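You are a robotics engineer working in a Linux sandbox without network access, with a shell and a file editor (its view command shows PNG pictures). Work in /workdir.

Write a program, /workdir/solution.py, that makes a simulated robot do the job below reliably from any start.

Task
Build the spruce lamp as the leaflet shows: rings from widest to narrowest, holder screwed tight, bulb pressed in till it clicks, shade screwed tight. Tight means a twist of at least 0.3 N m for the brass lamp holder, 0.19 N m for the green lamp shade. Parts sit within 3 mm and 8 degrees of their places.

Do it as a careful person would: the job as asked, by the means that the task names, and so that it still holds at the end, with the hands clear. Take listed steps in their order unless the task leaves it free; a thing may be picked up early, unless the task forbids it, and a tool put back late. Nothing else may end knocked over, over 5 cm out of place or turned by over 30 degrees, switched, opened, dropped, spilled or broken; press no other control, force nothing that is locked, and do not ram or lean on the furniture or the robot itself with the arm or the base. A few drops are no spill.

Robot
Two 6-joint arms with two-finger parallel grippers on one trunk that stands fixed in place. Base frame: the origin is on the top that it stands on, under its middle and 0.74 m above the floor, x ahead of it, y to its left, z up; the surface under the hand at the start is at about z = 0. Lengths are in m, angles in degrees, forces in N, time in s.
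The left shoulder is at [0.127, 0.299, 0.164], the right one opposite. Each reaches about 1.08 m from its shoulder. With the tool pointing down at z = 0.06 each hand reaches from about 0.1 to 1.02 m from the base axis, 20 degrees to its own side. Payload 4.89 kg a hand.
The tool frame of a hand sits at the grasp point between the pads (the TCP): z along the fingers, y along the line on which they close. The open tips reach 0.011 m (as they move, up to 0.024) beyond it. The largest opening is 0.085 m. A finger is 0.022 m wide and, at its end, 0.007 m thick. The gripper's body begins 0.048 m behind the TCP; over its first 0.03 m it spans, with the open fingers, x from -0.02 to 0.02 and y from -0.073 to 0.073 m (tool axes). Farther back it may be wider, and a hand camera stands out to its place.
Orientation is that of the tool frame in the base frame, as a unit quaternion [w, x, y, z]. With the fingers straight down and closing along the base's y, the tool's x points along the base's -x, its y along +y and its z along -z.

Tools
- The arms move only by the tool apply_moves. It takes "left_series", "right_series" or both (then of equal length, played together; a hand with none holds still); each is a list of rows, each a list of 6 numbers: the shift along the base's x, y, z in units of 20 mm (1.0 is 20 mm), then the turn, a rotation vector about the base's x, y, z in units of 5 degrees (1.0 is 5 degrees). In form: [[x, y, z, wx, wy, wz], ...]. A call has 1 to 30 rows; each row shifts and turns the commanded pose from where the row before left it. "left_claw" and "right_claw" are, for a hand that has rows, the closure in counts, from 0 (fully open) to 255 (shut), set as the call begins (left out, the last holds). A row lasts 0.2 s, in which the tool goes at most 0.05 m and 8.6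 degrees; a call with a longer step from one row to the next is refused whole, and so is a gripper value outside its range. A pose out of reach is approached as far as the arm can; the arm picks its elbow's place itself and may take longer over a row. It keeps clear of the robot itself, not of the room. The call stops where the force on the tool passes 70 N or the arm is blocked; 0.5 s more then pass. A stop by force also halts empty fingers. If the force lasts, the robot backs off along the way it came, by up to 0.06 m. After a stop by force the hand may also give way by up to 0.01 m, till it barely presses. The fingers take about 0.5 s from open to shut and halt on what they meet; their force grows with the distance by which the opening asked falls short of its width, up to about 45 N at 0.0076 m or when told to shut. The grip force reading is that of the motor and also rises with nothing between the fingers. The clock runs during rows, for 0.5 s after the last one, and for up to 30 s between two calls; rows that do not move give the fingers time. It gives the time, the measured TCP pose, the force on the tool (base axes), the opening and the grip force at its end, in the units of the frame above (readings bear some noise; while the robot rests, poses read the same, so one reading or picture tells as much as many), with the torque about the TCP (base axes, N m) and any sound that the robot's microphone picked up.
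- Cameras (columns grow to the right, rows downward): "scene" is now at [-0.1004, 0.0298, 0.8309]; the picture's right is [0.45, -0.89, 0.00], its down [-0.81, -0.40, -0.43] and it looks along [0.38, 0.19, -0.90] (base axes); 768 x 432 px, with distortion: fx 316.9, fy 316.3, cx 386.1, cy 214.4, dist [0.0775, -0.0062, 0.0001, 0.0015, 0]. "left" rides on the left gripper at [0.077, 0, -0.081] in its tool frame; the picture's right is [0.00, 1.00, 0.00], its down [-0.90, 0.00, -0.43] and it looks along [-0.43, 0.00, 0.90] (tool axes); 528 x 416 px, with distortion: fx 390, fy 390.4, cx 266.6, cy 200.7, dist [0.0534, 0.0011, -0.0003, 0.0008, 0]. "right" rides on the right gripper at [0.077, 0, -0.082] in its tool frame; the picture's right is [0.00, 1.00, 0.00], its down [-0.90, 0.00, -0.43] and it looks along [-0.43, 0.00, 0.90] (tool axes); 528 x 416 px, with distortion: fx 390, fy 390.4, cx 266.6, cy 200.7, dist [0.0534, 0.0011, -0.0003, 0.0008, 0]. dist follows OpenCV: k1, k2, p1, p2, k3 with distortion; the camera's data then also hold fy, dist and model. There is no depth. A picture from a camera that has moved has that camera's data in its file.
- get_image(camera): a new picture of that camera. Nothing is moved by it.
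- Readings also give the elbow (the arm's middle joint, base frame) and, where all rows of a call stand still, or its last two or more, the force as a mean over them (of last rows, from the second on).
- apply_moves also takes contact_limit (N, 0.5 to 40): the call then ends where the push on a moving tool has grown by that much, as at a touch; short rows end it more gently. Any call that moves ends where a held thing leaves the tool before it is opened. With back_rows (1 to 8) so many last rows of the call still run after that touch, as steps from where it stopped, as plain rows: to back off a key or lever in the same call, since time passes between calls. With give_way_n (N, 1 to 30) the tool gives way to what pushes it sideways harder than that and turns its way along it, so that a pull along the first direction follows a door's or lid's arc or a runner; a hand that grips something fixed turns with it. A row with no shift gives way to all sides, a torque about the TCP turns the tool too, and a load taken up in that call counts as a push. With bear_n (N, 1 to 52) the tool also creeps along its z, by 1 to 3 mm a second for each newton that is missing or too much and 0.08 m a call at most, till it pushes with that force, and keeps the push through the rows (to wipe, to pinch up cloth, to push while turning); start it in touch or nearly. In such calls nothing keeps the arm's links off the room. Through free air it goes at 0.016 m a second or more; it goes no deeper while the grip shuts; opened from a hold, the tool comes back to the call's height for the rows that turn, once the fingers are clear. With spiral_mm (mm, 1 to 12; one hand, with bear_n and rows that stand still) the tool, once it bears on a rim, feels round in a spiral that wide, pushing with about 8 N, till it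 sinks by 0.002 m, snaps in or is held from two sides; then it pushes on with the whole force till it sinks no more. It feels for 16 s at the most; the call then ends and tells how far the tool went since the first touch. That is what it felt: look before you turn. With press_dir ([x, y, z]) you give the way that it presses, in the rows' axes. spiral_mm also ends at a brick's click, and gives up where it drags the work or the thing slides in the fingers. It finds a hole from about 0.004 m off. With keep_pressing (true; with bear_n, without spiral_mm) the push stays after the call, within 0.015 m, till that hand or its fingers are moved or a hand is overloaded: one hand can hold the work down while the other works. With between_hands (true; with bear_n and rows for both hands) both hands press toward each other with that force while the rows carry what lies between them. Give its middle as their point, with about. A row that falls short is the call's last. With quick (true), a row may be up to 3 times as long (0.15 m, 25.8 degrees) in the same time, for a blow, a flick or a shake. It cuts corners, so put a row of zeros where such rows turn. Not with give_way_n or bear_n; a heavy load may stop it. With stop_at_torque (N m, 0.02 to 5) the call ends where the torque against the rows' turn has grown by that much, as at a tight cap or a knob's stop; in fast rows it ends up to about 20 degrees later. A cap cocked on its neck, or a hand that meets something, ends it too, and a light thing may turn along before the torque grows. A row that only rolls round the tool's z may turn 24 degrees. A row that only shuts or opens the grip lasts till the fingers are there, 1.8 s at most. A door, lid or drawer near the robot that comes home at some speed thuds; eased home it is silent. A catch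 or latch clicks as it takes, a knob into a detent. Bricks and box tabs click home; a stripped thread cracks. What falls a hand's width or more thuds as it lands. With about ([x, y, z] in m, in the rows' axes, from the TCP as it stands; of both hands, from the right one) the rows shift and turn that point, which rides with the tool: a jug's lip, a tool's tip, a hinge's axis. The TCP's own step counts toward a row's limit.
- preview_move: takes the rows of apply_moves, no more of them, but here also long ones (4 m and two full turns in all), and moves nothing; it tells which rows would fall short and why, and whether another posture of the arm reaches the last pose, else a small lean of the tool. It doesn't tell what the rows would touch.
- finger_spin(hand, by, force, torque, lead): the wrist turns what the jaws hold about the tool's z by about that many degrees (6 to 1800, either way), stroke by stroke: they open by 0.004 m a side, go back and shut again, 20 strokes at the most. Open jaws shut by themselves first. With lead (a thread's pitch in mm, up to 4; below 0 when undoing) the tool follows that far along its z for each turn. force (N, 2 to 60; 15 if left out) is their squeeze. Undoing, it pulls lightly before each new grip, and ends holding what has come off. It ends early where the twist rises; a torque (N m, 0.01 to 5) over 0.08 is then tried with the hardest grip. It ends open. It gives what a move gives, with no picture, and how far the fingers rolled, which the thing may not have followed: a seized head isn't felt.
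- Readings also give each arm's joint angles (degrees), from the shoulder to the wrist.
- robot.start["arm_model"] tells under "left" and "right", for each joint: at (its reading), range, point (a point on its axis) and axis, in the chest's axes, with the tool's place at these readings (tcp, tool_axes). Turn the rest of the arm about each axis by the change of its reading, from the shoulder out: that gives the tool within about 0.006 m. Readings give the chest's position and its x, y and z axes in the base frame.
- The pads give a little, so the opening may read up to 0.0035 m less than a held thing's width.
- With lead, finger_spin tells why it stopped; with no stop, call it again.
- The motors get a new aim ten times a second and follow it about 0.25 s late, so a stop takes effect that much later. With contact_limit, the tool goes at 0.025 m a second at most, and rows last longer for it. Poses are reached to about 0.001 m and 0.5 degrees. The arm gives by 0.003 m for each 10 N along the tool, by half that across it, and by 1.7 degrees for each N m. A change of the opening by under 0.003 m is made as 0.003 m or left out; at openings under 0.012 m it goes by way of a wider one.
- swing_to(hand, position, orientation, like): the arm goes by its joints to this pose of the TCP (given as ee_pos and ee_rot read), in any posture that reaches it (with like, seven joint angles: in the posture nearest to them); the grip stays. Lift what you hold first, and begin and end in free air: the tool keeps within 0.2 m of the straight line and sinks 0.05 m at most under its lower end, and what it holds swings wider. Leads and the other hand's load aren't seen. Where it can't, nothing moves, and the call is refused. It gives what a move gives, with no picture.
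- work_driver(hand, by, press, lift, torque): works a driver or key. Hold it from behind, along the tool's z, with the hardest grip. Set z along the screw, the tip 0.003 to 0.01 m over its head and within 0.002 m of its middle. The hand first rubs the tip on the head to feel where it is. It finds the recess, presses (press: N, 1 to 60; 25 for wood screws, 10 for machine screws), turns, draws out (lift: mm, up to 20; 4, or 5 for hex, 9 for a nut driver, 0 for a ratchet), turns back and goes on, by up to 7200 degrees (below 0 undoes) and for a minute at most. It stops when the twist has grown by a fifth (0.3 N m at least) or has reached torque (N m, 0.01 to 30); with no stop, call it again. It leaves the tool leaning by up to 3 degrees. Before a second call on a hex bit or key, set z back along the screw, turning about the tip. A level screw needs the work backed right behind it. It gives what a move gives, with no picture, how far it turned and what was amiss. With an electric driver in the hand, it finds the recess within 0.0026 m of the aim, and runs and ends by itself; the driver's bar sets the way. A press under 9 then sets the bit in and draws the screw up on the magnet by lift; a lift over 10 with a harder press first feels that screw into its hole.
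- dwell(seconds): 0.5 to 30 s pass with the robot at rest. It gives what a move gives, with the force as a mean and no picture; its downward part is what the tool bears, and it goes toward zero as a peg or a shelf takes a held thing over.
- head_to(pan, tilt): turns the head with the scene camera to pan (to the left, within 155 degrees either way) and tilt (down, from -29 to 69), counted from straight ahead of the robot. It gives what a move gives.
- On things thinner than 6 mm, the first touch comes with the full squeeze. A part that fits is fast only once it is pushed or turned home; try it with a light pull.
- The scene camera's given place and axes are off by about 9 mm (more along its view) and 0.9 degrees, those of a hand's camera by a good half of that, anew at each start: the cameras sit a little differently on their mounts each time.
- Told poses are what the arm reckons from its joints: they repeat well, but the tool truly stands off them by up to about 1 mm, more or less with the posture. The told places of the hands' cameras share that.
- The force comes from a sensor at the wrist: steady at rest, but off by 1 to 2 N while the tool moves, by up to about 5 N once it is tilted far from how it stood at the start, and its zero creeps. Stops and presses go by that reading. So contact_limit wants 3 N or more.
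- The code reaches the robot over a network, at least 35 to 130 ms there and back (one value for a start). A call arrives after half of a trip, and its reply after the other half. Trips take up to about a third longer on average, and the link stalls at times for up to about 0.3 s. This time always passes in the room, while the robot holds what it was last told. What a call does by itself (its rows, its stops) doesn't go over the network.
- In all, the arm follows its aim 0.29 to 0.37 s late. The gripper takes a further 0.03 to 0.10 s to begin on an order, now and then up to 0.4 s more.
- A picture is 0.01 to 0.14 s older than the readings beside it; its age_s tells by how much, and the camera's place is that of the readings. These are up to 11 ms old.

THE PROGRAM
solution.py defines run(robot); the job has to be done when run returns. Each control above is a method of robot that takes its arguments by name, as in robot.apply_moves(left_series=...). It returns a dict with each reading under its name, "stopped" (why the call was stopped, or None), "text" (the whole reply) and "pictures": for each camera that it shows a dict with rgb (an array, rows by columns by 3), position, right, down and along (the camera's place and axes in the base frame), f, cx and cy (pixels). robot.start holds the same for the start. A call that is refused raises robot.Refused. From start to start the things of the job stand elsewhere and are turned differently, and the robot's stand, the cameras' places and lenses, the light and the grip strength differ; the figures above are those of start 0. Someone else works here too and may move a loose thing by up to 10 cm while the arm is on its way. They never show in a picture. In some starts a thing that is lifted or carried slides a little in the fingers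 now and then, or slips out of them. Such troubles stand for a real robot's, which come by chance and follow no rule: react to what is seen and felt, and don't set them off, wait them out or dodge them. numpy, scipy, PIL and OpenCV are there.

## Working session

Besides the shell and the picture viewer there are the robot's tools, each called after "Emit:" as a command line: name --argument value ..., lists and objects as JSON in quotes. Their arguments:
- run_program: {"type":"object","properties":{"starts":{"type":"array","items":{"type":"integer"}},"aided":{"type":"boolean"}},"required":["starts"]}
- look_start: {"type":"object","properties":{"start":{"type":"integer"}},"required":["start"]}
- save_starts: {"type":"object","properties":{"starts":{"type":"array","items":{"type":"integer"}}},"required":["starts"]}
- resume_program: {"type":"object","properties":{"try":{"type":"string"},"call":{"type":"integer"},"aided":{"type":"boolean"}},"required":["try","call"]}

Start 0 reads:
clock: 0.0
left_ee_pos: [0.4761, 0.4983, 0.3461]
left_ee_rot: [0.0, 0.0, 1.0, 0.0]
left_force: [0.0, 0.0, 0.0]
left_ft_torque: [0.0, 0.0, 0.0]
left_gripper_width: 0.0851
left_grasp_force: 0.0
left_joint angles: [-29.1, -12.3, 0.0, 101.0, 88.7, 90.0, -29.1]
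left_elbow: [-0.016, 0.3699, 0.5792]
right_ee_pos: [0.4683, 0.0776, 0.3539]
right_ee_rot: [0.0, 0.0, 1.0, 0.0]
right_force: [0.0, 0.0, 0.0]
right_ft_torque: [0.0, 0.0, 0.0]
right_gripper_width: 0.0851
right_grasp_force: 0.1
right_joint angles: [38.6, 19.1, 0.0, 66.5, 85.7, 90.0, 38.6]
right_elbow: [0.164, -0.3281, 0.5658]
chest position: [-0.0, -0.0, 0.1639]
chest axes: [[1.0, 0.0, 0.0], [0.0, 1.0, 0.0], [0.0, 0.0, 1.0]]
head pan, tilt: [26.6, 64.6]
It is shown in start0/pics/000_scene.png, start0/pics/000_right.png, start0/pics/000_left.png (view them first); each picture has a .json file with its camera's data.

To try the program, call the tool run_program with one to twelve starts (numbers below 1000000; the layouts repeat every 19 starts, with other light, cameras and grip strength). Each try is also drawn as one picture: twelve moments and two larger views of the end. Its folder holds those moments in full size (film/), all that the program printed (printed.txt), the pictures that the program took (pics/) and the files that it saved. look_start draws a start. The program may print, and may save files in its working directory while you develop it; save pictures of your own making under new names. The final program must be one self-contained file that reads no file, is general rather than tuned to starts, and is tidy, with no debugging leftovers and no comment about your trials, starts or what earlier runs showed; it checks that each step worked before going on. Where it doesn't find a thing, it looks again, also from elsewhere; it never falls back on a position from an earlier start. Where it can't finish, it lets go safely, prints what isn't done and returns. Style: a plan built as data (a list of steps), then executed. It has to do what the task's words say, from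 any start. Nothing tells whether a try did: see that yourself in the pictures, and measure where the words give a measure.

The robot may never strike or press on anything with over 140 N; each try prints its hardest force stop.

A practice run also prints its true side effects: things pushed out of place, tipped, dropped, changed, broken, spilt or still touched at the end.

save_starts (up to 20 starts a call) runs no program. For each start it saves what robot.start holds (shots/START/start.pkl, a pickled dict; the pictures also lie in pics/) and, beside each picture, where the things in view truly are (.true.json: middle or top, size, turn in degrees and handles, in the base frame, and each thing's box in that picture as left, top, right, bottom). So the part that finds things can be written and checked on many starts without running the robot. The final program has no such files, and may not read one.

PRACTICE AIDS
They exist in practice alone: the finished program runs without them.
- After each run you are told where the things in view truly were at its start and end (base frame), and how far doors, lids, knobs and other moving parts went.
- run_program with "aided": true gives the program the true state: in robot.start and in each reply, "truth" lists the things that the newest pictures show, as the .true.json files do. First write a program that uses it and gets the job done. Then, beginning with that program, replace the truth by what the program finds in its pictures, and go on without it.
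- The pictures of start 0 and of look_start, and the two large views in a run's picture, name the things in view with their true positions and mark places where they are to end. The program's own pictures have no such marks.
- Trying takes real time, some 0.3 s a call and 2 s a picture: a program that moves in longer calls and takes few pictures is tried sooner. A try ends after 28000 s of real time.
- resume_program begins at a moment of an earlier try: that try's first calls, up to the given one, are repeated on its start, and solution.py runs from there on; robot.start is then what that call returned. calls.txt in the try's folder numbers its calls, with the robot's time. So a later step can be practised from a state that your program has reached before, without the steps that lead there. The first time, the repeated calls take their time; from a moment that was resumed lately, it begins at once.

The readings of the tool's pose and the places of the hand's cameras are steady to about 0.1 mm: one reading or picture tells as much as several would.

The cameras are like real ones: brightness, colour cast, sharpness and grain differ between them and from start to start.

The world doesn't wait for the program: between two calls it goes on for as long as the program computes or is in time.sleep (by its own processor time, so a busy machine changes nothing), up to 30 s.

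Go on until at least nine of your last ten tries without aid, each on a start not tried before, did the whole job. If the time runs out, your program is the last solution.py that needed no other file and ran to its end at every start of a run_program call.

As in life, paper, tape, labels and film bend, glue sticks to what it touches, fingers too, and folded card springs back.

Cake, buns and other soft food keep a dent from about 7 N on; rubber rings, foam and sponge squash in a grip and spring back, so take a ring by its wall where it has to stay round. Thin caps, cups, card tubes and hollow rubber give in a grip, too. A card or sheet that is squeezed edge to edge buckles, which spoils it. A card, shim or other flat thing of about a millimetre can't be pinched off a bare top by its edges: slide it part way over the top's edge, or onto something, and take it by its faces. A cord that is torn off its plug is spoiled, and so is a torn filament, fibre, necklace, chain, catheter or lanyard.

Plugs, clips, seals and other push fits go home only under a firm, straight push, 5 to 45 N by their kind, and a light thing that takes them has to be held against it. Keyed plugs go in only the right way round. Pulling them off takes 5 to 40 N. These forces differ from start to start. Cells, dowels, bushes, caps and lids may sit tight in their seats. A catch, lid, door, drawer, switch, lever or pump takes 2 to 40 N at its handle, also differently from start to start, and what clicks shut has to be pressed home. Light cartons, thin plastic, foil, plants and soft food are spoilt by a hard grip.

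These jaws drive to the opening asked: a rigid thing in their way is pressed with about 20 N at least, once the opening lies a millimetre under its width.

```bash
cd /workdir; ls -laR . | head -50; cat start0/pics/*.json; nproc; python3 -c "import cv2, scipy, numpy; print(cv2.__version__, scipy.__version__, numpy.__version__)"; python3 --version; pip list 2>/dev/null
```

```text
.:
total 16
drwxr-xr-x  4 agent agent 4096 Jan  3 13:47 .
drwxr-xr-x 22 root  root  4096 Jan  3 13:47 ..
drwxr-xr-x  2 agent agent 4096 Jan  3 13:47 pics
drwxr-xr-x  3 agent agent 4096 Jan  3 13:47 start0

./pics:
total 8
drwxr-xr-x 2 agent agent 4096 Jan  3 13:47 .
drwxr-xr-x 4 agent agent 4096 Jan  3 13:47 ..

./start0:
total 12
drwxr-xr-x 3 agent agent 4096 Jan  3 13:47 .
drwxr-xr-x 4 agent agent 4096 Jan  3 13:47 ..
drwxr-xr-x 2 agent agent 4096 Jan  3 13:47 pics

./start0/pics:
total 1244
drwxr-xr-x 2 agent agent   4096 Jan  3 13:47 .
drwxr-xr-x 3 agent agent   4096 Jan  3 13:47 ..
-rw-r--r-- 1 agent agent    273 Jan  1  1970 000_left.json
-rw-r--r-- 1 agent agent 354329 Jan  1  1970 000_left.png
-rw-r--r-- 1 agent agent    273 Jan  1  1970 000_right.json
-rw-r--r-- 1 agent agent 365769 Jan  1  1970 000_right.png
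-rw-r--r-- 1 agent agent    277 Jan  1  1970 000_scene.json
-rw-r--r-- 1 agent agent 524866 Jan  1  1970 000_scene.png
{"position": [0.3982, 0.4982, 0.4268], "right": [0.0005, 1.0, 0.0004], "down": [0.9024, -0.0006, 0.4309], "along": [0.4309, 0.0002, -0.9024], "f": 390.0, "cx": 266.6, "cy": 200.7, "fy": 390.4, "dist": [0.0534, 0.0011, -0.0003, 0.0008, 0], "model": "radial", "age_s": 0.031}{"position": [0.3915, 0.0779, 0.4336], "right": [0.0011, 1.0, 0.0007], "down": [0.9019, -0.0012, 0.4319], "along": [0.4319, 0.0001, -0.9019], "f": 390.0, "cx": 266.6, "cy": 200.7, "fy": 390.4, "dist": [0.0534, 0.0011, -0.0003, 0.0008, 0], "model": "radial", "age_s": 0.018}{"position": [-0.1004, 0.0298, 0.8309], "right": [0.4475, -0.8943, 0.0], "down": [-0.8077, -0.4042, -0.4293], "along": [0.3839, 0.1921, -0.9032], "f": 316.9, "cx": 386.1, "cy": 214.4, "fy": 316.3, "dist": [0.0775, -0.0062, 0.0001, 0.0015, 0], "model": "radial", "age_s": 0.036}2
4.12.0 1.16.1 2.3.5
Python 3.13.15
```

View /workdir/start0/pics/000_scene.png

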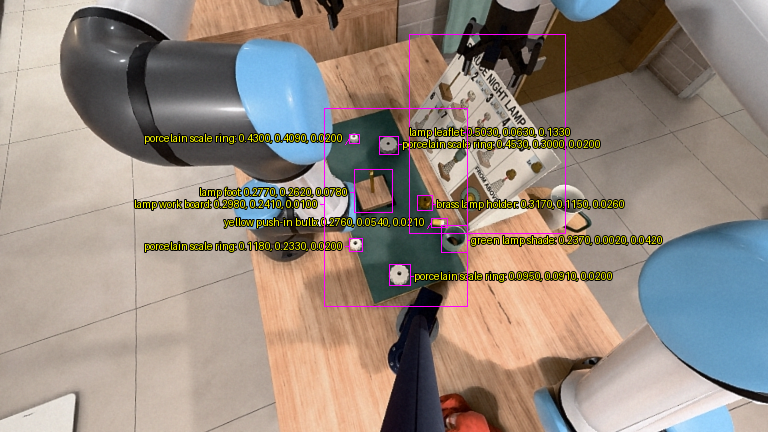

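View /workdir/start0/pics/000_right.png

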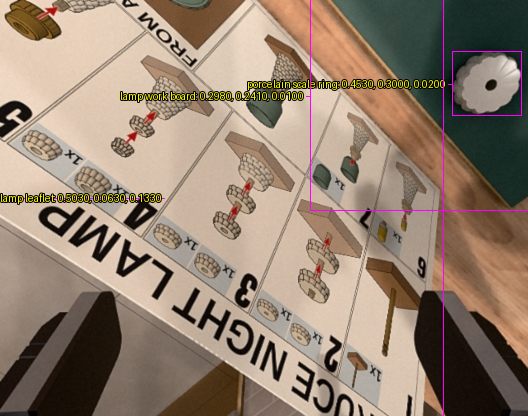

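View /workdir/start0/pics/000_left.png

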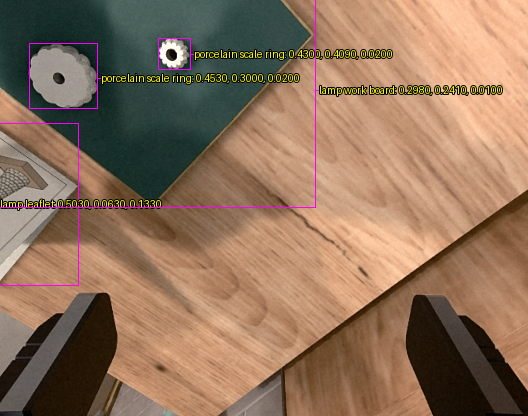

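Emit:
save_starts --starts '[0,1,2,3,4,5,6,7,8,9,10,11,12,13,14,15,16,17,18]'

```text
shots/0: start.pkl, pics/000_scene.true.json, pics/000_right.true.json, pics/000_left.true.json
shots/1: start.pkl, pics/000_scene.true.json, pics/000_right.true.json, pics/000_left.true.json
shots/2: start.pkl, pics/000_scene.true.json, pics/000_right.true.json, pics/000_left.true.json
shots/3: start.pkl, pics/000_scene.true.json, pics/000_right.true.json, pics/000_left.true.json
shots/4: start.pkl, pics/000_scene.true.json, pics/000_right.true.json, pics/000_left.true.json
shots/5: start.pkl, pics/000_scene.true.json, pics/000_right.true.json, pics/000_left.true.json
shots/6: start.pkl, pics/000_scene.true.json, pics/000_right.true.json, pics/000_left.true.json
shots/7: start.pkl, pics/000_scene.true.json, pics/000_right.true.json, pics/000_left.true.json
shots/8: start.pkl, pics/000_scene.true.json, pics/000_right.true.json, pics/000_left.true.json
shots/9: start.pkl, pics/000_scene.true.json, pics/000_right.true.json, pics/000_left.true.json
shots/10: start.pkl, pics/000_scene.true.json, pics/000_right.true.json, pics/000_left.true.json
shots/11: start.pkl, pics/000_scene.true.json, pics/000_right.true.json, pics/000_left.true.json
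shots/12: start.pkl, pics/000_scene.true.json, pics/000_right.true.json, pics/000_left.true.json
shots/13: start.pkl, pics/000_scene.true.json, pics/000_right.true.json, pics/000_left.true.json
shots/14: start.pkl, pics/000_scene.true.json, pics/000_right.true.json, pics/000_left.true.json
shots/15: start.pkl, pics/000_scene.true.json, pics/000_right.true.json, pics/000_left.true.json
shots/16: start.pkl, pics/000_scene.true.json, pics/000_right.true.json, pics/000_left.true.json
shots/17: start.pkl, pics/000_scene.true.json, pics/000_right.true.json, pics/000_left.true.json
shots/18: start.pkl, pics/000_scene.true.json, pics/000_right.true.json, pics/000_left.true.json
```

```bash
cd /workdir; ls shots/0 shots/0/pics; cat shots/0/pics/000_scene.true.json; echo; python3 -c "
import pickle
d=pickle.load(open('shots/0/start.pkl','rb'))
for k,v in d.items():
    if k=='pictures':
        for c,p in v.items(): print(c,{a:(b if a!='rgb' else b.shape) for a,b in p.items()})
    else: print(k,repr(v))
"
```

```text
shots/0:
pics
start.pkl

shots/0/pics:
000_left.json
000_left.png
000_left.true.json
000_right.json
000_right.png
000_right.true.json
000_scene.json
000_scene.png
000_scene.true.json
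{"time_s": 0.0, "things": [{"name": "porcelain scale ring", "centre": [0.453, 0.3, 0.02], "size": [0.059, 0.059, 0.016], "yaw": 127.0, "tilt": 0, "foot_top_z": [0.012, 0.028], "box": [379, 136, 398, 154]}, {"name": "porcelain scale ring", "centre": [0.095, 0.091, 0.02], "size": [0.052, 0.052, 0.016], "yaw": -176.0, "tilt": 0, "foot_top_z": [0.012, 0.028], "box": [389, 264, 410, 285]}, {"name": "porcelain scale ring", "centre": [0.118, 0.233, 0.02], "size": [0.033, 0.033, 0.016], "yaw": -115.0, "tilt": 0, "foot_top_z": [0.012, 0.028], "box": [349, 238, 362, 251]}, {"name": "porcelain scale ring", "centre": [0.43, 0.409, 0.02], "size": [0.027, 0.027, 0.016], "yaw": 55.0, "tilt": 0, "foot_top_z": [0.012, 0.028], "box": [349, 134, 359, 143]}, {"name": "brass lamp holder", "centre": [0.317, 0.115, 0.026], "size": [0.04, 0.04, 0.028], "yaw": -179.0, "tilt": 0, "foot_top_z": [0.012, 0.04], "box": [417, 195, 432, 210]}, {"name": "yellow push-in bulb", "centre": [0.276, 0.054, 0.021], "size": [0.018, 0.018, 0.042], "yaw": -166.0, "tilt": 90, "foot_top_z": [0.012, 0.03], "box": [431, 218, 447, 227]}, {"name": "green lamp shade", "centre": [0.237, 0.002, 0.042], "size": [0.056, 0.056, 0.06], "yaw": 38.0, "tilt": 0, "foot_top_z": [0.012, 0.072], "box": [441, 225, 467, 252]}, {"name": "lamp leaflet", "centre": [0.503, 0.063, 0.133], "size": [0.42, 0.193, 0.265], "yaw": -133.0, "tilt": 0, "foot_top_z": [0.0, 0.265], "box": [409, 34, 565, 233]}, {"name": "lamp work board", "centre": [0.298, 0.241, 0.01], "size": [0.6, 0.26, 0.02], "yaw": -134.0, "tilt": 0, "foot_top_z": [0.0, 0.02], "box": [324, 108, 467, 306]}, {"name": "lamp foot", "centre": [0.277, 0.262, 0.078], "size": [0.09, 0.09, 0.132], "yaw": -134.0, "tilt": 0, "foot_top_z": [0.012, 0.144], "box": [354, 169, 392, 212]}]}
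stopped None
text 'clock: 0.0\nleft_ee_pos: [0.4761, 0.4983, 0.3461]\nleft_ee_rot: [0.0, 0.0, 1.0, 0.0]\nleft_force: [0.0, 0.0, 0.0]\nleft_ft_torque: [0.0, 0.0, 0.0]\nleft_gripper_width: 0.0851\nleft_grasp_force: 0.0\nleft_joint angles: [-29.1, -12.3, 0.0, 101.0, 88.7, 90.0, -29.1]\nleft_elbow: [-0.016, 0.3699, 0.5792]\nright_ee_pos: [0.4683, 0.0776, 0.3539]\nright_ee_rot: [0.0, 0.0, 1.0, 0.0]\nright_force: [0.0, 0.0, 0.0]\nright_ft_torque: [0.0, 0.0, 0.0]\nright_gripper_width: 0.0851\nright_grasp_force: 0.1\nright_joint angles: [38.6, 19.1, 0.0, 66.5, 85.7, 90.0, 38.6]\nright_elbow: [0.164, -0.3281, 0.5658]\nchest position: [-0.0, -0.0, 0.1639]\nchest axes: [[1.0, 0.0, 0.0], [0.0, 1.0, 0.0], [0.0, 0.0, 1.0]]\nhead pan, tilt: [26.6, 64.6]'
clock 0.0
left_ee_pos [0.4761, 0.4983, 0.3461]
left_ee_rot [0.0, 0.0, 1.0, 0.0]
left_force [0.0, 0.0, 0.0]
left_ft_torque [0.0, 0.0, 0.0]
left_gripper_width 0.0851
left_grasp_force 0.0
left_joint angles [-29.1, -12.3, 0.0, 101.0, 88.7, 90.0, -29.1]
left_elbow [-0.016, 0.3699, 0.5792]
right_ee_pos [0.4683, 0.0776, 0.3539]
right_ee_rot [0.0, 0.0, 1.0, 0.0]
right_force [0.0, 0.0, 0.0]
right_ft_torque [0.0, 0.0, 0.0]
right_gripper_width 0.0851
right_grasp_force 0.1
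right_joint angles [38.6, 19.1, 0.0, 66.5, 85.7, 90.0, 38.6]
right_elbow [0.164, -0.3281, 0.5658]
chest position [-0.0, -0.0, 0.1639]
chest axes [[1.0, 0.0, 0.0], [0.0, 1.0, 0.0], [0.0, 0.0, 1.0]]
head pan, tilt [26.6, 64.6]
scene {'position': array([-0.1004,  0.0298,  0.8309]), 'right': array([ 0.4475, -0.8943,  0.    ]), 'down': array([-0.8077, -0.4042, -0.4293]), 'along': array([ 0.3839,  0.1921, -0.9032]), 'f': 316.9, 'cx': 386.1, 'cy': 214.4, 'fy': 316.3, 'dist': array([ 0.0775, -0.0062,  0.0001,  0.0015,  0.    ]), 'model': 'radial', 'age_s': 0.036, 'rgb': (432, 768, 3)}
right {'position': array([0.3915, 0.0779, 0.4336]), 'right': array([1.1e-03, 1.0e+00, 7.0e-04]), 'down': array([ 0.9019, -0.0012,  0.4319]), 'along': array([ 4.319e-01,  1.000e-04, -9.019e-01]), 'f': 390.0, 'cx': 266.6, 'cy': 200.7, 'fy': 390.4, 'dist': array([ 0.0534,  0.0011, -0.0003,  0.0008,  0.    ]), 'model': 'radial', 'age_s': 0.018, 'rgb': (416, 528, 3)}
left {'position': array([0.3982, 0.4982, 0.4268]), 'right': array([5.e-04, 1.e+00, 4.e-04]), 'down': array([ 9.024e-01, -6.000e-04,  4.309e-01]), 'along': array([ 4.309e-01,  2.000e-04, -9.024e-01]), 'f': 390.0, 'cx': 266.6, 'cy': 200.7, 'fy': 390.4, 'dist': array([ 0.0534,  0.0011, -0.0003,  0.0008,  0.    ]), 'model': 'radial', 'age_s': 0.031, 'rgb': (416, 528, 3)}
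arm_model {'left': {'at': [-29.09, -12.28, 0.0, 100.98, 88.71, 90.01, -29.08], 'range': [[-170.0, 170.0], [-95.0, 112.0], [0.0, 0.0], [2.0, 164.0], [-66.0, 273.0], [-170.0, 170.0], [-175.0, 175.0]], 'point': [[0.06, 0.42, 0.0], [0.1271, 0.2994, 0.0], [0.1271, 0.2994, 0.0], [-0.0156, 0.3699, 0.4153], [0.3269, 0.5605, 0.4242], [0.3886, 0.4495, 0.4242], [0.476, 0.4982, 0.3243]], 'axis': [[0.0, 0.0, -1.0], [-0.4863, 0.8738, 0.0], [0.0, 0.0, 0.0], [-0.4863, 0.8738, 0.0], [0.4863, -0.8738, 0.0], [0.8738, 0.4863, 0.0002], [-0.0001, -0.0002, 1.0]], 'slides': [False, False, False, False, False, False, False], 'tcp': [0.476, 0.4982, 0.1822], 'tool_axes': [[-1.0, -0.0002, -0.0001], [-0.0002, 1.0, 0.0002], [0.0001, 0.0002, -1.0]]}, 'right': {'at': [38.62, 19.06, 0.0, 66.54, 85.65, 90.01, 38.63], 'range': [[-170.0, 170.0], [-95.0, 112.0], [0.0, 0.0], [2.0, 164.0], [-66.0, 273.0], [-170.0, 170.0], [-175.0, 175.0]], 'point': [[0.06, -0.42, 0.0], [-0.0261, -0.3122, 0.0], [-0.0261, -0.3122, 0.0], [0.1641, -0.3279, 0.4017], [0.4695, -0.084, 0.4318], [0.3902, 0.0152, 0.4318], [0.4684, 0.0777, 0.3319]], 'axis': [[0.0, 0.0, 1.0], [-0.6241, 0.7814, 0.0], [0.0, 0.0, 0.0], [-0.6241, 0.7814, 0.0], [0.6241, -0.7814, 0.0], [-0.7814, -0.6241, -0.0009], [0.0009, 0.0004, -1.0]], 'slides': [False, False, False, False, False, False, False], 'tcp': [0.4685, 0.0777, 0.1899], 'tool_axes': [[-1.0, 0.0003, -0.0009], [0.0003, 1.0, 0.0004], [0.0009, 0.0004, -1.0]]}}
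```

```bash
cd /workdir; cat > summ.py <<'E'
import json,pickle,sys,glob
for s in range(19):
    d=pickle.load(open(f'shots/{s}/start.pkl','rb'))
    print('==',s,d['left_ee_pos'],d['left_ee_rot'],d['right_ee_pos'],d['right_ee_rot'],d['head pan, tilt'],d['chest position'], d['pictures']['scene']['position'])
    seen={}
    for c in ['scene','left','right']:
        for t in json.load(open(f'shots/{s}/pics/000_{c}.true.json'))['things']:
            seen[(t['name'],tuple(t['centre']))]=t
    for k,t in sorted(seen.items(),key=lambda kv:(kv[0][0],kv[1]['size'][0])):
        print('   ',t['name'],t['centre'],t['size'],t['yaw'],t['tilt'],t['foot_top_z'],{a:b for a,b in t.items() if a not in('name','centre','size','yaw','tilt','foot_top_z','box')})
E
python3 summ.py
python3 -c "
from PIL import Image
import numpy as np
for k in range(0,19,6):
    ims=[Image.open(f'shots/{s}/pics/000_scene.png') for s in range(k,min(k+6,19))]
    W=Image.new('RGB',(768*2,432*3))
    for i,im in enumerate(ims): W.paste(im,((i%2)*768,(i//2)*432))
    W.save(f'm_{k}.png')
"
```

```text
== 0 [0.4761, 0.4983, 0.3461] [0.0, 0.0, 1.0, 0.0] [0.4683, 0.0776, 0.3539] [0.0, 0.0, 1.0, 0.0] [26.6, 64.6] [-0.0, -0.0, 0.1639] [-0.1004  0.0298  0.8309]
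    brass lamp holder [0.317, 0.115, 0.026] [0.04, 0.04, 0.028] -179.0 0 [0.012, 0.04] {}
    green lamp shade [0.237, 0.002, 0.042] [0.056, 0.056, 0.06] 38.0 0 [0.012, 0.072] {}
    lamp foot [0.277, 0.262, 0.078] [0.09, 0.09, 0.132] -134.0 0 [0.012, 0.144] {}
    lamp leaflet [0.503, 0.063, 0.133] [0.42, 0.193, 0.265] -133.0 0 [0.0, 0.265] {}
    lamp work board [0.298, 0.241, 0.01] [0.6, 0.26, 0.02] -134.0 0 [0.0, 0.02] {}
    porcelain scale ring [0.43, 0.409, 0.02] [0.027, 0.027, 0.016] 55.0 0 [0.012, 0.028] {}
    porcelain scale ring [0.118, 0.233, 0.02] [0.033, 0.033, 0.016] -115.0 0 [0.012, 0.028] {}
    porcelain scale ring [0.095, 0.091, 0.02] [0.052, 0.052, 0.016] -176.0 0 [0.012, 0.028] {}
    porcelain scale ring [0.453, 0.3, 0.02] [0.059, 0.059, 0.016] 127.0 0 [0.012, 0.028] {}
    yellow push-in bulb [0.276, 0.054, 0.021] [0.018, 0.018, 0.042] -166.0 90 [0.012, 0.03] {}
== 1 [0.4076, 0.5467, 0.305] [0.0, 0.0, 1.0, 0.0] [0.6534, -0.282, 0.2719] [0.0, 0.0, 1.0, 0.0] [22.2, 58.5] [0.0003, -0.0001, 0.164] [-0.0905  0.0284  0.8384]
    brass lamp holder [0.547, 0.241, 0.014] [0.04, 0.04, 0.028] 8.0 0 [0.0, 0.028] {}
    green lamp shade [0.35, 0.076, 0.042] [0.056, 0.056, 0.06] 111.0 0 [0.012, 0.072] {}
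    lamp foot [0.342, 0.29, 0.078] [0.09, 0.09, 0.132] -134.0 0 [0.012, 0.144] {}
    lamp leaflet [0.57, 0.065, 0.133] [0.42, 0.193, 0.265] -134.0 0 [0.0, 0.265] {}
    lamp work board [0.364, 0.269, 0.01] [0.6, 0.26, 0.02] -134.0 0 [0.0, 0.02] {}
    porcelain scale ring [0.299, 0.216, 0.02] [0.027, 0.027, 0.016] -135.0 0 [0.012, 0.028] {}
    porcelain scale ring [0.462, 0.434, 0.02] [0.033, 0.033, 0.016] 48.0 0 [0.012, 0.028] {}
    porcelain scale ring [0.498, 0.343, 0.02] [0.046, 0.046, 0.016] 37.0 0 [0.012, 0.028] {}
    porcelain scale ring [0.176, 0.285, 0.016] [0.052, 0.052, 0.016] -35.0 18 [-0.001, 0.032] {}
    porcelain scale ring [0.593, 0.455, 0.02] [0.059, 0.059, 0.016] -68.0 0 [0.012, 0.028] {}
    yellow push-in bulb [0.44, 0.214, 0.021] [0.018, 0.018, 0.042] -162.0 90 [0.012, 0.03] {}
== 2 [0.426, 0.5212, 0.2849] [0.0, -0.001, 1.0, 0.0] [0.3884, 0.0219, 0.3346] [0.001, 0.0, 1.0, 0.0] [19.9, 64.7] [-0.0003, -0.0001, 0.1641] [-0.0974  0.0227  0.8307]
    brass lamp holder [0.386, 0.152, 0.02] [0.04, 0.04, 0.028] 179.0 21 [-0.003, 0.043] {}
    green lamp shade [0.287, 0.153, 0.042] [0.056, 0.056, 0.06] -143.0 0 [0.012, 0.072] {}
    lamp foot [0.248, 0.267, 0.078] [0.09, 0.09, 0.132] -137.0 0 [0.012, 0.144] {}
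    lamp leaflet [0.467, 0.034, 0.133] [0.42, 0.193, 0.265] -137.0 0 [0.0, 0.265] {}
    lamp work board [0.269, 0.246, 0.01] [0.6, 0.26, 0.02] -137.0 0 [0.0, 0.02] {}
    porcelain scale ring [0.444, 0.465, 0.02] [0.027, 0.027, 0.016] 85.0 0 [0.012, 0.028] {}
    porcelain scale ring [0.072, 0.209, 0.02] [0.033, 0.033, 0.016] -133.0 0 [0.012, 0.028] {}
    porcelain scale ring [0.437, 0.317, 0.02] [0.04, 0.04, 0.016] 53.0 0 [0.012, 0.028] {}
    porcelain scale ring [0.543, 0.302, 0.015] [0.046, 0.046, 0.016] -33.0 19 [-0.002, 0.031] {}
    porcelain scale ring [0.049, 0.127, 0.02] [0.052, 0.052, 0.016] -33.0 0 [0.012, 0.028] {}
    porcelain scale ring [0.341, 0.405, 0.02] [0.059, 0.059, 0.016] -16.0 0 [0.012, 0.028] {}
    yellow push-in bulb [0.122, 0.059, 0.021] [0.018, 0.018, 0.042] 163.0 90 [0.012, 0.03] {}
== 3 [0.4496, 0.4659, 0.257] [0.0, 0.0, 1.0, 0.0] [0.466, 0.0925, 0.259] [0.0, 0.001, 1.0, 0.0] [24.6, 59.4] [0.0001, -0.0001, 0.1639] [-0.0928  0.0308  0.8373]
    brass lamp holder [0.444, 0.172, 0.021] [0.04, 0.04, 0.028] -172.0 23 [-0.003, 0.044] {}
    green lamp shade [0.34, 0.121, 0.042] [0.056, 0.056, 0.06] -125.0 0 [0.012, 0.072] {}
    lamp foot [0.283, 0.259, 0.078] [0.09, 0.09, 0.132] -135.0 0 [0.012, 0.144] {}
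    lamp leaflet [0.452, -0.019, 0.133] [0.42, 0.193, 0.265] -136.0 0 [0.0, 0.265] {}
    lamp work board [0.304, 0.238, 0.01] [0.6, 0.26, 0.02] -135.0 0 [0.0, 0.02] {}
    porcelain scale ring [0.516, 0.426, 0.02] [0.027, 0.027, 0.016] 25.0 0 [0.012, 0.028] {}
    porcelain scale ring [0.54, 0.309, 0.02] [0.04, 0.04, 0.016] -37.0 0 [0.012, 0.028] {}
    porcelain scale ring [0.349, 0.407, 0.02] [0.046, 0.046, 0.016] 25.0 0 [0.012, 0.028] {}
    porcelain scale ring [0.439, 0.3, 0.02] [0.059, 0.059, 0.016] -160.0 0 [0.012, 0.028] {}
    yellow push-in bulb [0.381, 0.237, 0.021] [0.018, 0.018, 0.042] -162.0 90 [0.012, 0.03] {}
== 4 [0.4528, 0.669, 0.3479] [0.0, 0.0, 1.0, 0.0] [0.3874, 0.0301, 0.3218] [0.0, 0.0, 1.0, 0.0] [23.2, 62.7] [-0.0001, 0.0, 0.164] [-0.0944  0.0281  0.8293]
    brass lamp holder [0.419, 0.16, 0.026] [0.04, 0.04, 0.028] -52.0 0 [0.012, 0.04] {}
    green lamp shade [0.182, -0.043, 0.042] [0.056, 0.056, 0.06] 115.0 0 [0.012, 0.072] {}
    lamp foot [0.292, 0.226, 0.078] [0.09, 0.09, 0.132] -133.0 0 [0.012, 0.144] {}
    lamp leaflet [0.518, 0.019, 0.133] [0.42, 0.193, 0.265] -133.0 0 [0.0, 0.265] {}
    lamp work board [0.314, 0.206, 0.01] [0.6, 0.26, 0.02] -133.0 0 [0.0, 0.02] {}
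    porcelain scale ring [0.481, 0.353, 0.02] [0.027, 0.027, 0.016] -5.0 0 [0.012, 0.028] {}
    porcelain scale ring [0.062, 0.117, 0.02] [0.033, 0.033, 0.016] -39.0 0 [0.012, 0.028] {}
    porcelain scale ring [0.253, 0.315, 0.02] [0.04, 0.04, 0.016] 145.0 0 [0.012, 0.028] {}
    porcelain scale ring [0.423, 0.381, 0.02] [0.046, 0.046, 0.016] -46.0 0 [0.012, 0.028] {}
    porcelain scale ring [0.155, 0.125, 0.02] [0.052, 0.052, 0.016] -121.0 0 [0.012, 0.028] {}
    porcelain scale ring [0.564, 0.332, 0.02] [0.059, 0.059, 0.016] 90.0 0 [0.012, 0.028] {}
    water jug [0.781, 0.89, 0.173] [0.173, 0.12, 0.145] -113.0 0 [0.1, 0.245] {'handles': [[0.75, 0.816, 0.18]]}
    yellow push-in bulb [0.362, 0.012, 0.009] [0.018, 0.018, 0.042] 115.0 90 [-0.003, 0.02] {}
== 5 [0.1623, 0.8027, 0.3495] [0.0, 0.0, 1.0, 0.0] [0.4671, 0.0858, 0.3025] [0.0, 0.0, 1.0, -0.001] [25.2, 64.6] [0.0001, 0.0001, 0.164] [-0.0997  0.0284  0.8309]
    brass lamp holder [0.43, 0.265, 0.026] [0.04, 0.04, 0.028] -3.0 0 [0.012, 0.04] {}
    green lamp shade [0.142, 0.059, 0.042] [0.056, 0.056, 0.06] -47.0 0 [0.012, 0.072] {}
    lamp foot [0.274, 0.309, 0.078] [0.09, 0.09, 0.132] -129.0 0 [0.012, 0.144] {}
    lamp leaflet [0.573, 0.184, 0.133] [0.42, 0.193, 0.265] -128.0 0 [0.0, 0.265] {}
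    lamp work board [0.297, 0.29, 0.01] [0.6, 0.26, 0.02] -129.0 0 [0.0, 0.02] {}
    porcelain scale ring [0.214, 0.426, 0.013] [0.027, 0.027, 0.016] 45.0 90 [-0.003, 0.03] {}
    porcelain scale ring [0.296, 0.494, 0.02] [0.033, 0.033, 0.016] 146.0 0 [0.012, 0.028] {}
    porcelain scale ring [0.185, 0.376, 0.016] [0.04, 0.04, 0.016] -68.0 25 [-0.003, 0.034] {}
    porcelain scale ring [0.529, 0.459, 0.02] [0.046, 0.046, 0.016] -158.0 0 [0.012, 0.028] {}
    porcelain scale ring [0.024, 0.145, 0.02] [0.052, 0.052, 0.016] -99.0 0 [0.012, 0.028] {}
    porcelain scale ring [0.372, 0.379, 0.02] [0.059, 0.059, 0.016] 138.0 0 [0.012, 0.028] {}
    yellow push-in bulb [0.289, 0.1, 0.021] [0.018, 0.018, 0.042] -135.0 90 [0.012, 0.03] {}
== 6 [0.4305, 0.6291, 0.3297] [0.0, 0.0, 1.0, 0.001] [0.3886, 0.0066, 0.2586] [0.0, 0.0, 1.0, 0.0] [25.4, 65.0] [0.0, 0.0001, 0.1638] [-0.1002  0.0284  0.8304]
    brass lamp holder [0.373, 0.136, 0.023] [0.04, 0.04, 0.028] -66.0 37 [-0.003, 0.05] {}
    green lamp shade [0.31, 0.092, 0.042] [0.056, 0.056, 0.06] -123.0 0 [0.012, 0.072] {}
    lamp foot [0.268, 0.271, 0.078] [0.09, 0.09, 0.132] -133.0 0 [0.012, 0.144] {}
    lamp leaflet [0.475, 0.023, 0.133] [0.42, 0.193, 0.265] -132.0 0 [0.0, 0.265] {}
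    lamp work board [0.29, 0.25, 0.01] [0.6, 0.26, 0.02] -133.0 0 [0.0, 0.02] {}
    porcelain scale ring [0.392, 0.408, 0.02] [0.027, 0.027, 0.016] 84.0 0 [0.012, 0.028] {}
    porcelain scale ring [0.398, 0.32, 0.02] [0.033, 0.033, 0.016] 32.0 0 [0.012, 0.028] {}
    porcelain scale ring [0.545, 0.346, 0.02] [0.04, 0.04, 0.016] 30.0 0 [0.012, 0.028] {}
    porcelain scale ring [0.441, 0.479, 0.02] [0.046, 0.046, 0.016] -129.0 0 [0.012, 0.028] {}
    porcelain scale ring [0.028, 0.102, 0.02] [0.052, 0.052, 0.016] -161.0 0 [0.012, 0.028] {}
    porcelain scale ring [0.491, 0.28, 0.02] [0.059, 0.059, 0.016] 73.0 0 [0.012, 0.028] {}
    yellow push-in bulb [0.205, 0.093, 0.021] [0.018, 0.018, 0.042] 74.0 90 [0.012, 0.03] {}
== 7 [0.4218, 0.5834, 0.2634] [0.0, 0.001, 1.0, 0.0] [0.4727, 0.042, 0.2924] [0.0, 0.0, 1.0, 0.0] [24.0, 62.9] [-0.0001, -0.0, 0.1639] [-0.0968  0.0281  0.8329]
    brass lamp holder [0.373, 0.215, 0.026] [0.04, 0.04, 0.028] -9.0 0 [0.012, 0.04] {}
    green lamp shade [0.342, 0.04, 0.034] [0.056, 0.056, 0.06] -32.0 50 [-0.011, 0.08] {}
    lamp foot [0.277, 0.258, 0.078] [0.09, 0.09, 0.132] -137.0 0 [0.012, 0.144] {}
    lamp leaflet [0.494, 0.013, 0.133] [0.42, 0.193, 0.265] -138.0 0 [0.0, 0.265] {}
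    lamp work board [0.298, 0.236, 0.01] [0.6, 0.26, 0.02] -137.0 0 [0.0, 0.02] {}
    porcelain scale ring [0.436, 0.376, 0.02] [0.027, 0.027, 0.016] -30.0 0 [0.012, 0.028] {}
    porcelain scale ring [0.206, 0.131, 0.02] [0.033, 0.033, 0.016] 89.0 0 [0.012, 0.028] {}
    porcelain scale ring [0.51, 0.279, 0.02] [0.04, 0.04, 0.016] -159.0 0 [0.012, 0.028] {}
    porcelain scale ring [0.486, 0.48, 0.019] [0.046, 0.046, 0.016] 60.0 32 [-0.003, 0.041] {}
    porcelain scale ring [0.014, 0.159, 0.018] [0.052, 0.052, 0.016] -95.0 24 [-0.005, 0.04] {}
    porcelain scale ring [0.586, 0.386, 0.016] [0.059, 0.059, 0.016] -13.0 17 [-0.003, 0.036] {}
    yellow push-in bulb [0.267, 0.037, 0.021] [0.018, 0.018, 0.042] 104.0 90 [0.01, 0.032] {}
== 8 [0.5105, 0.589, 0.3471] [0.001, 0.0, 1.0, 0.0] [0.6535, -0.2819, 0.2721] [0.0, 0.0, 1.0, 0.0] [48.8, 60.8] [0.0001, -0.0002, 0.1641] [-0.1125  0.0541  0.8355]
    brass lamp holder [0.438, 0.148, 0.014] [0.04, 0.04, 0.028] -146.0 0 [0.0, 0.028] {}
    green lamp shade [0.234, 0.118, 0.042] [0.056, 0.056, 0.06] 141.0 0 [0.012, 0.072] {}
    lamp leaflet [0.533, 0.057, 0.133] [0.42, 0.193, 0.265] -140.0 0 [0.0, 0.265] {}
    porcelain scale ring [0.62, 0.325, 0.013] [0.027, 0.027, 0.016] 37.0 90 [-0.006, 0.032] {}
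    porcelain scale ring [0.42, 0.339, 0.02] [0.033, 0.033, 0.016] 117.0 0 [0.012, 0.028] {}
    porcelain scale ring [0.537, 0.279, 0.02] [0.04, 0.04, 0.016] 157.0 0 [0.012, 0.028] {}
    porcelain scale ring [0.095, 0.093, 0.017] [0.052, 0.052, 0.016] -125.0 21 [-0.002, 0.036] {}
    porcelain scale ring [0.503, 0.497, 0.02] [0.059, 0.059, 0.016] 116.0 0 [0.012, 0.028] {}
    yellow push-in bulb [0.427, 0.26, 0.021] [0.018, 0.018, 0.042] 71.0 90 [0.01, 0.032] {}
== 9 [0.3179, 0.7908, 0.2756] [0.0, 0.0, 1.0, 0.0] [0.3864, 0.0425, 0.3151] [0.001, 0.0, 1.0, 0.0] [47.0, 64.6] [-0.0001, 0.0002, 0.164] [-0.1144  0.0488  0.8309]
    brass lamp holder [0.435, 0.278, 0.026] [0.04, 0.04, 0.028] -89.0 0 [0.012, 0.04] {}
    green lamp shade [0.207, 0.091, 0.042] [0.056, 0.056, 0.06] -42.0 0 [0.012, 0.072] {}
    lamp foot [0.286, 0.264, 0.078] [0.09, 0.09, 0.132] -132.0 0 [0.012, 0.144] {}
    lamp leaflet [0.574, 0.121, 0.133] [0.42, 0.193, 0.265] -133.0 0 [0.0, 0.265] {}
    lamp work board [0.308, 0.244, 0.01] [0.6, 0.26, 0.02] -132.0 0 [0.0, 0.02] {}
    porcelain scale ring [0.455, 0.461, 0.02] [0.027, 0.027, 0.016] 102.0 0 [0.012, 0.028] {}
    porcelain scale ring [0.078, 0.066, 0.02] [0.033, 0.033, 0.016] -161.0 0 [0.012, 0.028] {}
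    porcelain scale ring [0.236, 0.371, 0.016] [0.04, 0.04, 0.016] -145.0 29 [-0.002, 0.035] {}
    porcelain scale ring [0.395, 0.406, 0.02] [0.046, 0.046, 0.016] -166.0 0 [0.012, 0.028] {}
    porcelain scale ring [0.032, 0.142, 0.017] [0.052, 0.052, 0.016] 108.0 21 [-0.003, 0.037] {}
    porcelain scale ring [0.547, 0.443, 0.018] [0.059, 0.059, 0.016] 159.0 21 [-0.003, 0.039] {}
    yellow push-in bulb [0.163, 0.004, 0.021] [0.018, 0.018, 0.042] 158.0 90 [0.01, 0.032] {}
== 10 [0.5207, 0.556, 0.2944] [0.0, 0.0, 1.0, 0.0] [0.6529, -0.2817, 0.2723] [0.0, -0.001, 1.0, 0.0] [18.4, 48.0] [-0.0002, 0.0, 0.164] [-0.0771  0.0277  0.8533]
    brass lamp holder [0.397, 0.145, 0.026] [0.04, 0.04, 0.028] -10.0 0 [0.012, 0.04] {}
    green lamp shade [0.268, 0.048, 0.042] [0.056, 0.056, 0.06] -119.0 0 [0.012, 0.072] {}
    lamp foot [0.34, 0.299, 0.078] [0.09, 0.09, 0.132] -139.0 0 [0.012, 0.144] {}
    lamp leaflet [0.536, 0.066, 0.133] [0.42, 0.193, 0.265] -140.0 0 [0.0, 0.265] {}
    lamp work board [0.36, 0.277, 0.01] [0.6, 0.26, 0.02] -139.0 0 [0.0, 0.02] {}
    porcelain scale ring [0.55, 0.497, 0.02] [0.027, 0.027, 0.016] 169.0 0 [0.012, 0.028] {}
    porcelain scale ring [0.612, 0.463, 0.015] [0.04, 0.04, 0.016] -76.0 23 [-0.003, 0.033] {}
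    porcelain scale ring [0.594, 0.373, 0.02] [0.046, 0.046, 0.016] 29.0 0 [0.012, 0.028] {}
    porcelain scale ring [0.198, 0.21, 0.02] [0.052, 0.052, 0.016] 146.0 0 [0.012, 0.028] {}
    porcelain scale ring [0.329, 0.44, 0.016] [0.059, 0.059, 0.016] 21.0 17 [-0.003, 0.035] {}
    yellow push-in bulb [0.387, 0.248, 0.021] [0.018, 0.018, 0.042] 90.0 90 [0.01, 0.032] {}
== 11 [0.5273, 0.6062, 0.2612] [0.0, 0.0, 1.0, 0.0] [0.3868, 0.0373, 0.3551] [0.0, -0.001, 1.0, 0.0] [37.5, 60.4] [-0.0001, 0.0001, 0.164] [-0.1026  0.0441  0.8359]
    brass lamp holder [0.328, 0.078, 0.014] [0.04, 0.04, 0.028] 38.0 0 [0.0, 0.028] {}
    green lamp shade [0.349, 0.18, 0.042] [0.056, 0.056, 0.06] 7.0 0 [0.012, 0.072] {}
    lamp foot [0.291, 0.324, 0.078] [0.09, 0.09, 0.132] -129.0 0 [0.012, 0.144] {}
    lamp leaflet [0.536, 0.112, 0.133] [0.42, 0.193, 0.265] -128.0 0 [0.0, 0.265] {}
    lamp work board [0.314, 0.305, 0.01] [0.6, 0.26, 0.02] -129.0 0 [0.0, 0.02] {}
    porcelain scale ring [0.143, 0.283, 0.02] [0.033, 0.033, 0.016] -100.0 0 [0.012, 0.028] {}
    porcelain scale ring [0.251, 0.227, 0.02] [0.04, 0.04, 0.016] -99.0 0 [0.012, 0.028] {}
    porcelain scale ring [0.375, 0.407, 0.02] [0.046, 0.046, 0.016] 38.0 0 [0.012, 0.028] {}
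    porcelain scale ring [0.051, 0.176, 0.02] [0.052, 0.052, 0.016] 20.0 0 [0.012, 0.028] {}
    porcelain scale ring [0.516, 0.339, 0.018] [0.059, 0.059, 0.016] 121.0 21 [-0.003, 0.039] {}
    yellow push-in bulb [0.415, 0.239, 0.021] [0.018, 0.018, 0.042] 132.0 90 [0.012, 0.03] {}
== 12 [0.4225, 0.479, 0.3166] [0.001, 0.0, 1.0, 0.002] [0.6538, -0.2814, 0.272] [0.0, -0.001, 1.0, 0.0] [19.7, 64.8] [-0.0001, 0.0001, 0.164] [-0.0976  0.0223  0.8306]
    brass lamp holder [0.462, 0.258, 0.026] [0.04, 0.04, 0.028] 100.0 0 [0.012, 0.04] {}
    green lamp shade [0.271, 0.071, 0.042] [0.056, 0.056, 0.06] -13.0 0 [0.012, 0.072] {}
    lamp foot [0.297, 0.263, 0.078] [0.09, 0.09, 0.132] -136.0 0 [0.012, 0.144] {}
    lamp leaflet [0.518, 0.032, 0.133] [0.42, 0.193, 0.265] -136.0 0 [0.0, 0.265] {}
    lamp work board [0.318, 0.242, 0.01] [0.6, 0.26, 0.02] -136.0 0 [0.0, 0.02] {}
    porcelain scale ring [0.346, 0.465, 0.014] [0.027, 0.027, 0.016] 86.0 34 [-0.003, 0.031] {}
    porcelain scale ring [0.378, 0.331, 0.02] [0.033, 0.033, 0.016] 169.0 0 [0.012, 0.028] {}
    porcelain scale ring [0.162, 0.27, 0.02] [0.04, 0.04, 0.016] -106.0 0 [0.012, 0.028] {}
    porcelain scale ring [0.541, 0.284, 0.02] [0.046, 0.046, 0.016] 126.0 0 [0.012, 0.028] {}
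    porcelain scale ring [0.022, 0.107, 0.018] [0.052, 0.052, 0.016] -142.0 23 [-0.001, 0.036] {}
    porcelain scale ring [0.525, 0.446, 0.02] [0.059, 0.059, 0.016] 108.0 0 [0.012, 0.028] {}
    yellow push-in bulb [0.426, 0.125, 0.009] [0.018, 0.018, 0.042] -125.0 90 [0.0, 0.018] {}
== 13 [0.4164, 0.5571, 0.2794] [0.0, 0.0, 1.0, 0.0] [0.4746, 0.0054, 0.2934] [0.0, 0.0, 1.0, 0.0] [18.6, 60.3] [0.0001, 0.0001, 0.1641] [-0.0911  0.0232  0.8362]
    brass lamp holder [0.383, 0.099, 0.026] [0.04, 0.04, 0.028] -107.0 0 [0.012, 0.04] {}
    green lamp shade [0.241, 0.04, 0.042] [0.056, 0.056, 0.06] -135.0 0 [0.012, 0.072] {}
    lamp foot [0.332, 0.235, 0.078] [0.09, 0.09, 0.132] -141.0 0 [0.012, 0.144] {}
    lamp leaflet [0.529, 0.008, 0.133] [0.42, 0.193, 0.265] -146.0 0 [0.0, 0.265] {}
    lamp work board [0.351, 0.212, 0.01] [0.6, 0.26, 0.02] -141.0 0 [0.0, 0.02] {}
    porcelain scale ring [0.529, 0.275, 0.02] [0.027, 0.027, 0.016] 121.0 0 [0.012, 0.028] {}
    porcelain scale ring [0.295, 0.143, 0.02] [0.033, 0.033, 0.016] -14.0 0 [0.012, 0.028] {}
    porcelain scale ring [0.543, 0.402, 0.02] [0.04, 0.04, 0.016] -136.0 0 [0.012, 0.028] {}
    porcelain scale ring [0.276, 0.33, 0.017] [0.046, 0.046, 0.016] 52.0 25 [-0.003, 0.036] {}
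    porcelain scale ring [0.198, 0.143, 0.02] [0.052, 0.052, 0.016] -65.0 0 [0.012, 0.028] {}
    porcelain scale ring [0.384, 0.336, 0.02] [0.059, 0.059, 0.016] -57.0 0 [0.012, 0.028] {}
    yellow push-in bulb [0.429, 0.166, 0.021] [0.018, 0.018, 0.042] 93.0 90 [0.01, 0.032] {}
== 14 [0.3814, 0.5717, 0.2765] [0.0, 0.001, 1.0, 0.0] [0.6535, -0.282, 0.2756] [0.0, 0.0, 1.0, 0.0] [55.8, 54.4] [-0.0001, 0.0, 0.164] [-0.115   0.0662  0.8439]
    brass lamp holder [0.534, 0.272, 0.026] [0.04, 0.04, 0.028] 83.0 0 [0.012, 0.04] {}
    green lamp shade [0.349, 0.152, 0.042] [0.056, 0.056, 0.06] 11.0 0 [0.012, 0.072] {}
    lamp foot [0.348, 0.306, 0.078] [0.09, 0.09, 0.132] -139.0 0 [0.012, 0.144] {}
    lamp leaflet [0.501, 0.004, 0.133] [0.42, 0.193, 0.265] -140.0 0 [0.0, 0.265] {}
    lamp work board [0.368, 0.283, 0.01] [0.6, 0.26, 0.02] -139.0 0 [0.0, 0.02] {}
    porcelain scale ring [0.629, 0.408, 0.02] [0.027, 0.027, 0.016] 55.0 0 [0.012, 0.028] {}
    porcelain scale ring [0.449, 0.397, 0.02] [0.033, 0.033, 0.016] -86.0 0 [0.012, 0.028] {}
    porcelain scale ring [0.587, 0.324, 0.02] [0.04, 0.04, 0.016] -136.0 0 [0.012, 0.028] {}
    porcelain scale ring [0.586, 0.483, 0.02] [0.046, 0.046, 0.016] -132.0 0 [0.012, 0.028] {}
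    porcelain scale ring [0.152, 0.235, 0.02] [0.052, 0.052, 0.016] -34.0 0 [0.012, 0.028] {}
    porcelain scale ring [0.364, 0.44, 0.02] [0.059, 0.059, 0.016] -105.0 0 [0.012, 0.028] {}
    yellow push-in bulb [0.466, 0.176, 0.009] [0.018, 0.018, 0.042] 149.0 90 [-0.004, 0.021] {}
== 15 [0.4312, 0.6354, 0.3096] [0.001, 0.0, 1.0, 0.001] [0.474, 0.0255, 0.311] [0.0, 0.0, 1.0, 0.0] [7.9, 64.3] [0.0001, 0.0, 0.1639] [-0.0935  0.0092  0.8312]
    brass lamp holder [0.407, 0.169, 0.026] [0.04, 0.04, 0.028] 108.0 0 [0.012, 0.04] {}
    green lamp shade [0.294, -0.057, 0.031] [0.056, 0.056, 0.06] 91.0 71 [-0.011, 0.073] {}
    lamp foot [0.307, 0.218, 0.078] [0.09, 0.09, 0.132] -141.0 0 [0.012, 0.144] {}
    lamp leaflet [0.502, -0.048, 0.133] [0.42, 0.193, 0.265] -140.0 0 [0.0, 0.265] {}
    lamp work board [0.326, 0.194, 0.01] [0.6, 0.26, 0.02] -141.0 0 [0.0, 0.02] {}
    porcelain scale ring [0.526, 0.175, 0.014] [0.027, 0.027, 0.016] 63.0 34 [-0.003, 0.031] {}
    porcelain scale ring [0.246, 0.284, 0.02] [0.033, 0.033, 0.016] 11.0 0 [0.012, 0.028] {}
    porcelain scale ring [0.326, 0.381, 0.015] [0.04, 0.04, 0.016] -148.0 22 [-0.001, 0.031] {}
    porcelain scale ring [0.178, 0.234, 0.02] [0.046, 0.046, 0.016] 54.0 0 [0.012, 0.028] {}
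    porcelain scale ring [0.066, 0.109, 0.02] [0.052, 0.052, 0.016] -51.0 0 [0.012, 0.028] {}
    porcelain scale ring [0.605, 0.241, 0.017] [0.059, 0.059, 0.016] -151.0 19 [-0.002, 0.036] {}
    yellow push-in bulb [0.296, 0.062, 0.021] [0.018, 0.018, 0.042] 76.0 90 [0.011, 0.032] {}
== 16 [0.4819, 0.5422, 0.3606] [0.0, -0.001, 1.0, 0.0] [0.4668, 0.0853, 0.3306] [0.0, 0.0, 1.0, 0.0] [32.8, 63.7] [-0.0, -0.0001, 0.1639] [-0.1029  0.0368  0.8319]
    brass lamp holder [0.261, -0.034, 0.02] [0.04, 0.04, 0.028] 113.0 19 [-0.002, 0.041] {}
    green lamp shade [0.386, 0.134, 0.042] [0.056, 0.056, 0.06] -12.0 0 [0.012, 0.072] {}
    lamp foot [0.294, 0.237, 0.078] [0.09, 0.09, 0.132] -138.0 0 [0.012, 0.144] {}
    lamp leaflet [0.567, 0.051, 0.133] [0.42, 0.193, 0.265] -141.0 0 [0.0, 0.265] {}
    lamp work board [0.313, 0.215, 0.01] [0.6, 0.26, 0.02] -138.0 0 [0.0, 0.02] {}
    porcelain scale ring [0.441, 0.431, 0.02] [0.027, 0.027, 0.016] -103.0 0 [0.012, 0.028] {}
    porcelain scale ring [0.08, 0.193, 0.016] [0.033, 0.033, 0.016] -108.0 33 [-0.004, 0.035] {}
    porcelain scale ring [0.16, 0.247, 0.02] [0.04, 0.04, 0.016] 39.0 0 [0.012, 0.028] {}
    porcelain scale ring [0.518, 0.227, 0.02] [0.046, 0.046, 0.016] 34.0 0 [0.012, 0.028] {}
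    porcelain scale ring [0.018, 0.148, 0.015] [0.052, 0.052, 0.016] -144.0 17 [-0.001, 0.031] {}
    porcelain scale ring [0.547, 0.41, 0.019] [0.059, 0.059, 0.016] 126.0 22 [-0.001, 0.038] {}
    yellow push-in bulb [0.282, 0.141, 0.021] [0.018, 0.018, 0.042] 76.0 90 [0.012, 0.03] {}
== 17 [0.4839, 0.6463, 0.2847] [0.0, -0.001, 1.0, -0.001] [0.6531, -0.2822, 0.2724] [0.0, 0.0, 1.0, 0.0] [5.6, 66.1] [0.0002, -0.0002, 0.1641] [-0.0958  0.0063  0.8292]
    brass lamp holder [0.29, -0.01, 0.02] [0.04, 0.04, 0.028] 8.0 22 [-0.003, 0.044] {}
    green lamp shade [0.249, 0.1, 0.042] [0.056, 0.056, 0.06] -164.0 0 [0.012, 0.072] {}
    lamp leaflet [0.548, 0.002, 0.133] [0.42, 0.193, 0.265] -140.0 0 [0.0, 0.265] {}
    porcelain scale ring [0.538, 0.47, 0.02] [0.027, 0.027, 0.016] 95.0 0 [0.012, 0.028] {}
    porcelain scale ring [0.161, 0.254, 0.016] [0.033, 0.033, 0.016] -104.0 33 [-0.004, 0.035] {}
    porcelain scale ring [0.562, 0.322, 0.02] [0.04, 0.04, 0.016] -43.0 0 [0.012, 0.028] {}
    porcelain scale ring [0.361, 0.393, 0.02] [0.046, 0.046, 0.016] -69.0 0 [0.012, 0.028] {}
    porcelain scale ring [0.117, 0.133, 0.02] [0.052, 0.052, 0.016] 44.0 0 [0.012, 0.028] {}
    porcelain scale ring [0.584, 0.231, 0.016] [0.059, 0.059, 0.016] 151.0 17 [-0.003, 0.034] {}
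    yellow push-in bulb [0.357, 0.09, 0.021] [0.018, 0.018, 0.042] 175.0 90 [0.012, 0.03] {}
== 18 [0.4333, 0.5978, 0.3649] [0.0, 0.0, 1.0, 0.0] [0.6541, -0.282, 0.2714] [0.0, 0.001, 1.0, 0.002] [10.9, 64.4] [0.0001, 0.0, 0.1639] [-0.0943  0.0126  0.8311]
    brass lamp holder [0.452, 0.161, 0.026] [0.04, 0.04, 0.028] -112.0 0 [0.012, 0.04] {}
    green lamp shade [0.364, 0.013, 0.034] [0.056, 0.056, 0.06] 43.0 52 [-0.012, 0.079] {}
    lamp leaflet [0.553, 0.014, 0.133] [0.42, 0.193, 0.265] -139.0 0 [0.0, 0.265] {}
    porcelain scale ring [0.508, 0.327, 0.02] [0.027, 0.027, 0.016] 9.0 0 [0.012, 0.028] {}
    porcelain scale ring [0.396, 0.303, 0.02] [0.033, 0.033, 0.016] 72.0 0 [0.012, 0.028] {}
    porcelain scale ring [0.38, 0.389, 0.02] [0.04, 0.04, 0.016] 80.0 0 [0.012, 0.028] {}
    porcelain scale ring [0.626, 0.369, 0.02] [0.046, 0.046, 0.016] -117.0 0 [0.012, 0.028] {}
    porcelain scale ring [0.054, 0.156, 0.018] [0.052, 0.052, 0.016] -64.0 25 [-0.003, 0.039] {}
    porcelain scale ring [0.542, 0.221, 0.017] [0.059, 0.059, 0.016] -5.0 19 [-0.004, 0.038] {}
    yellow push-in bulb [0.333, 0.1, 0.021] [0.018, 0.018, 0.042] 116.0 90 [0.012, 0.03] {}
```

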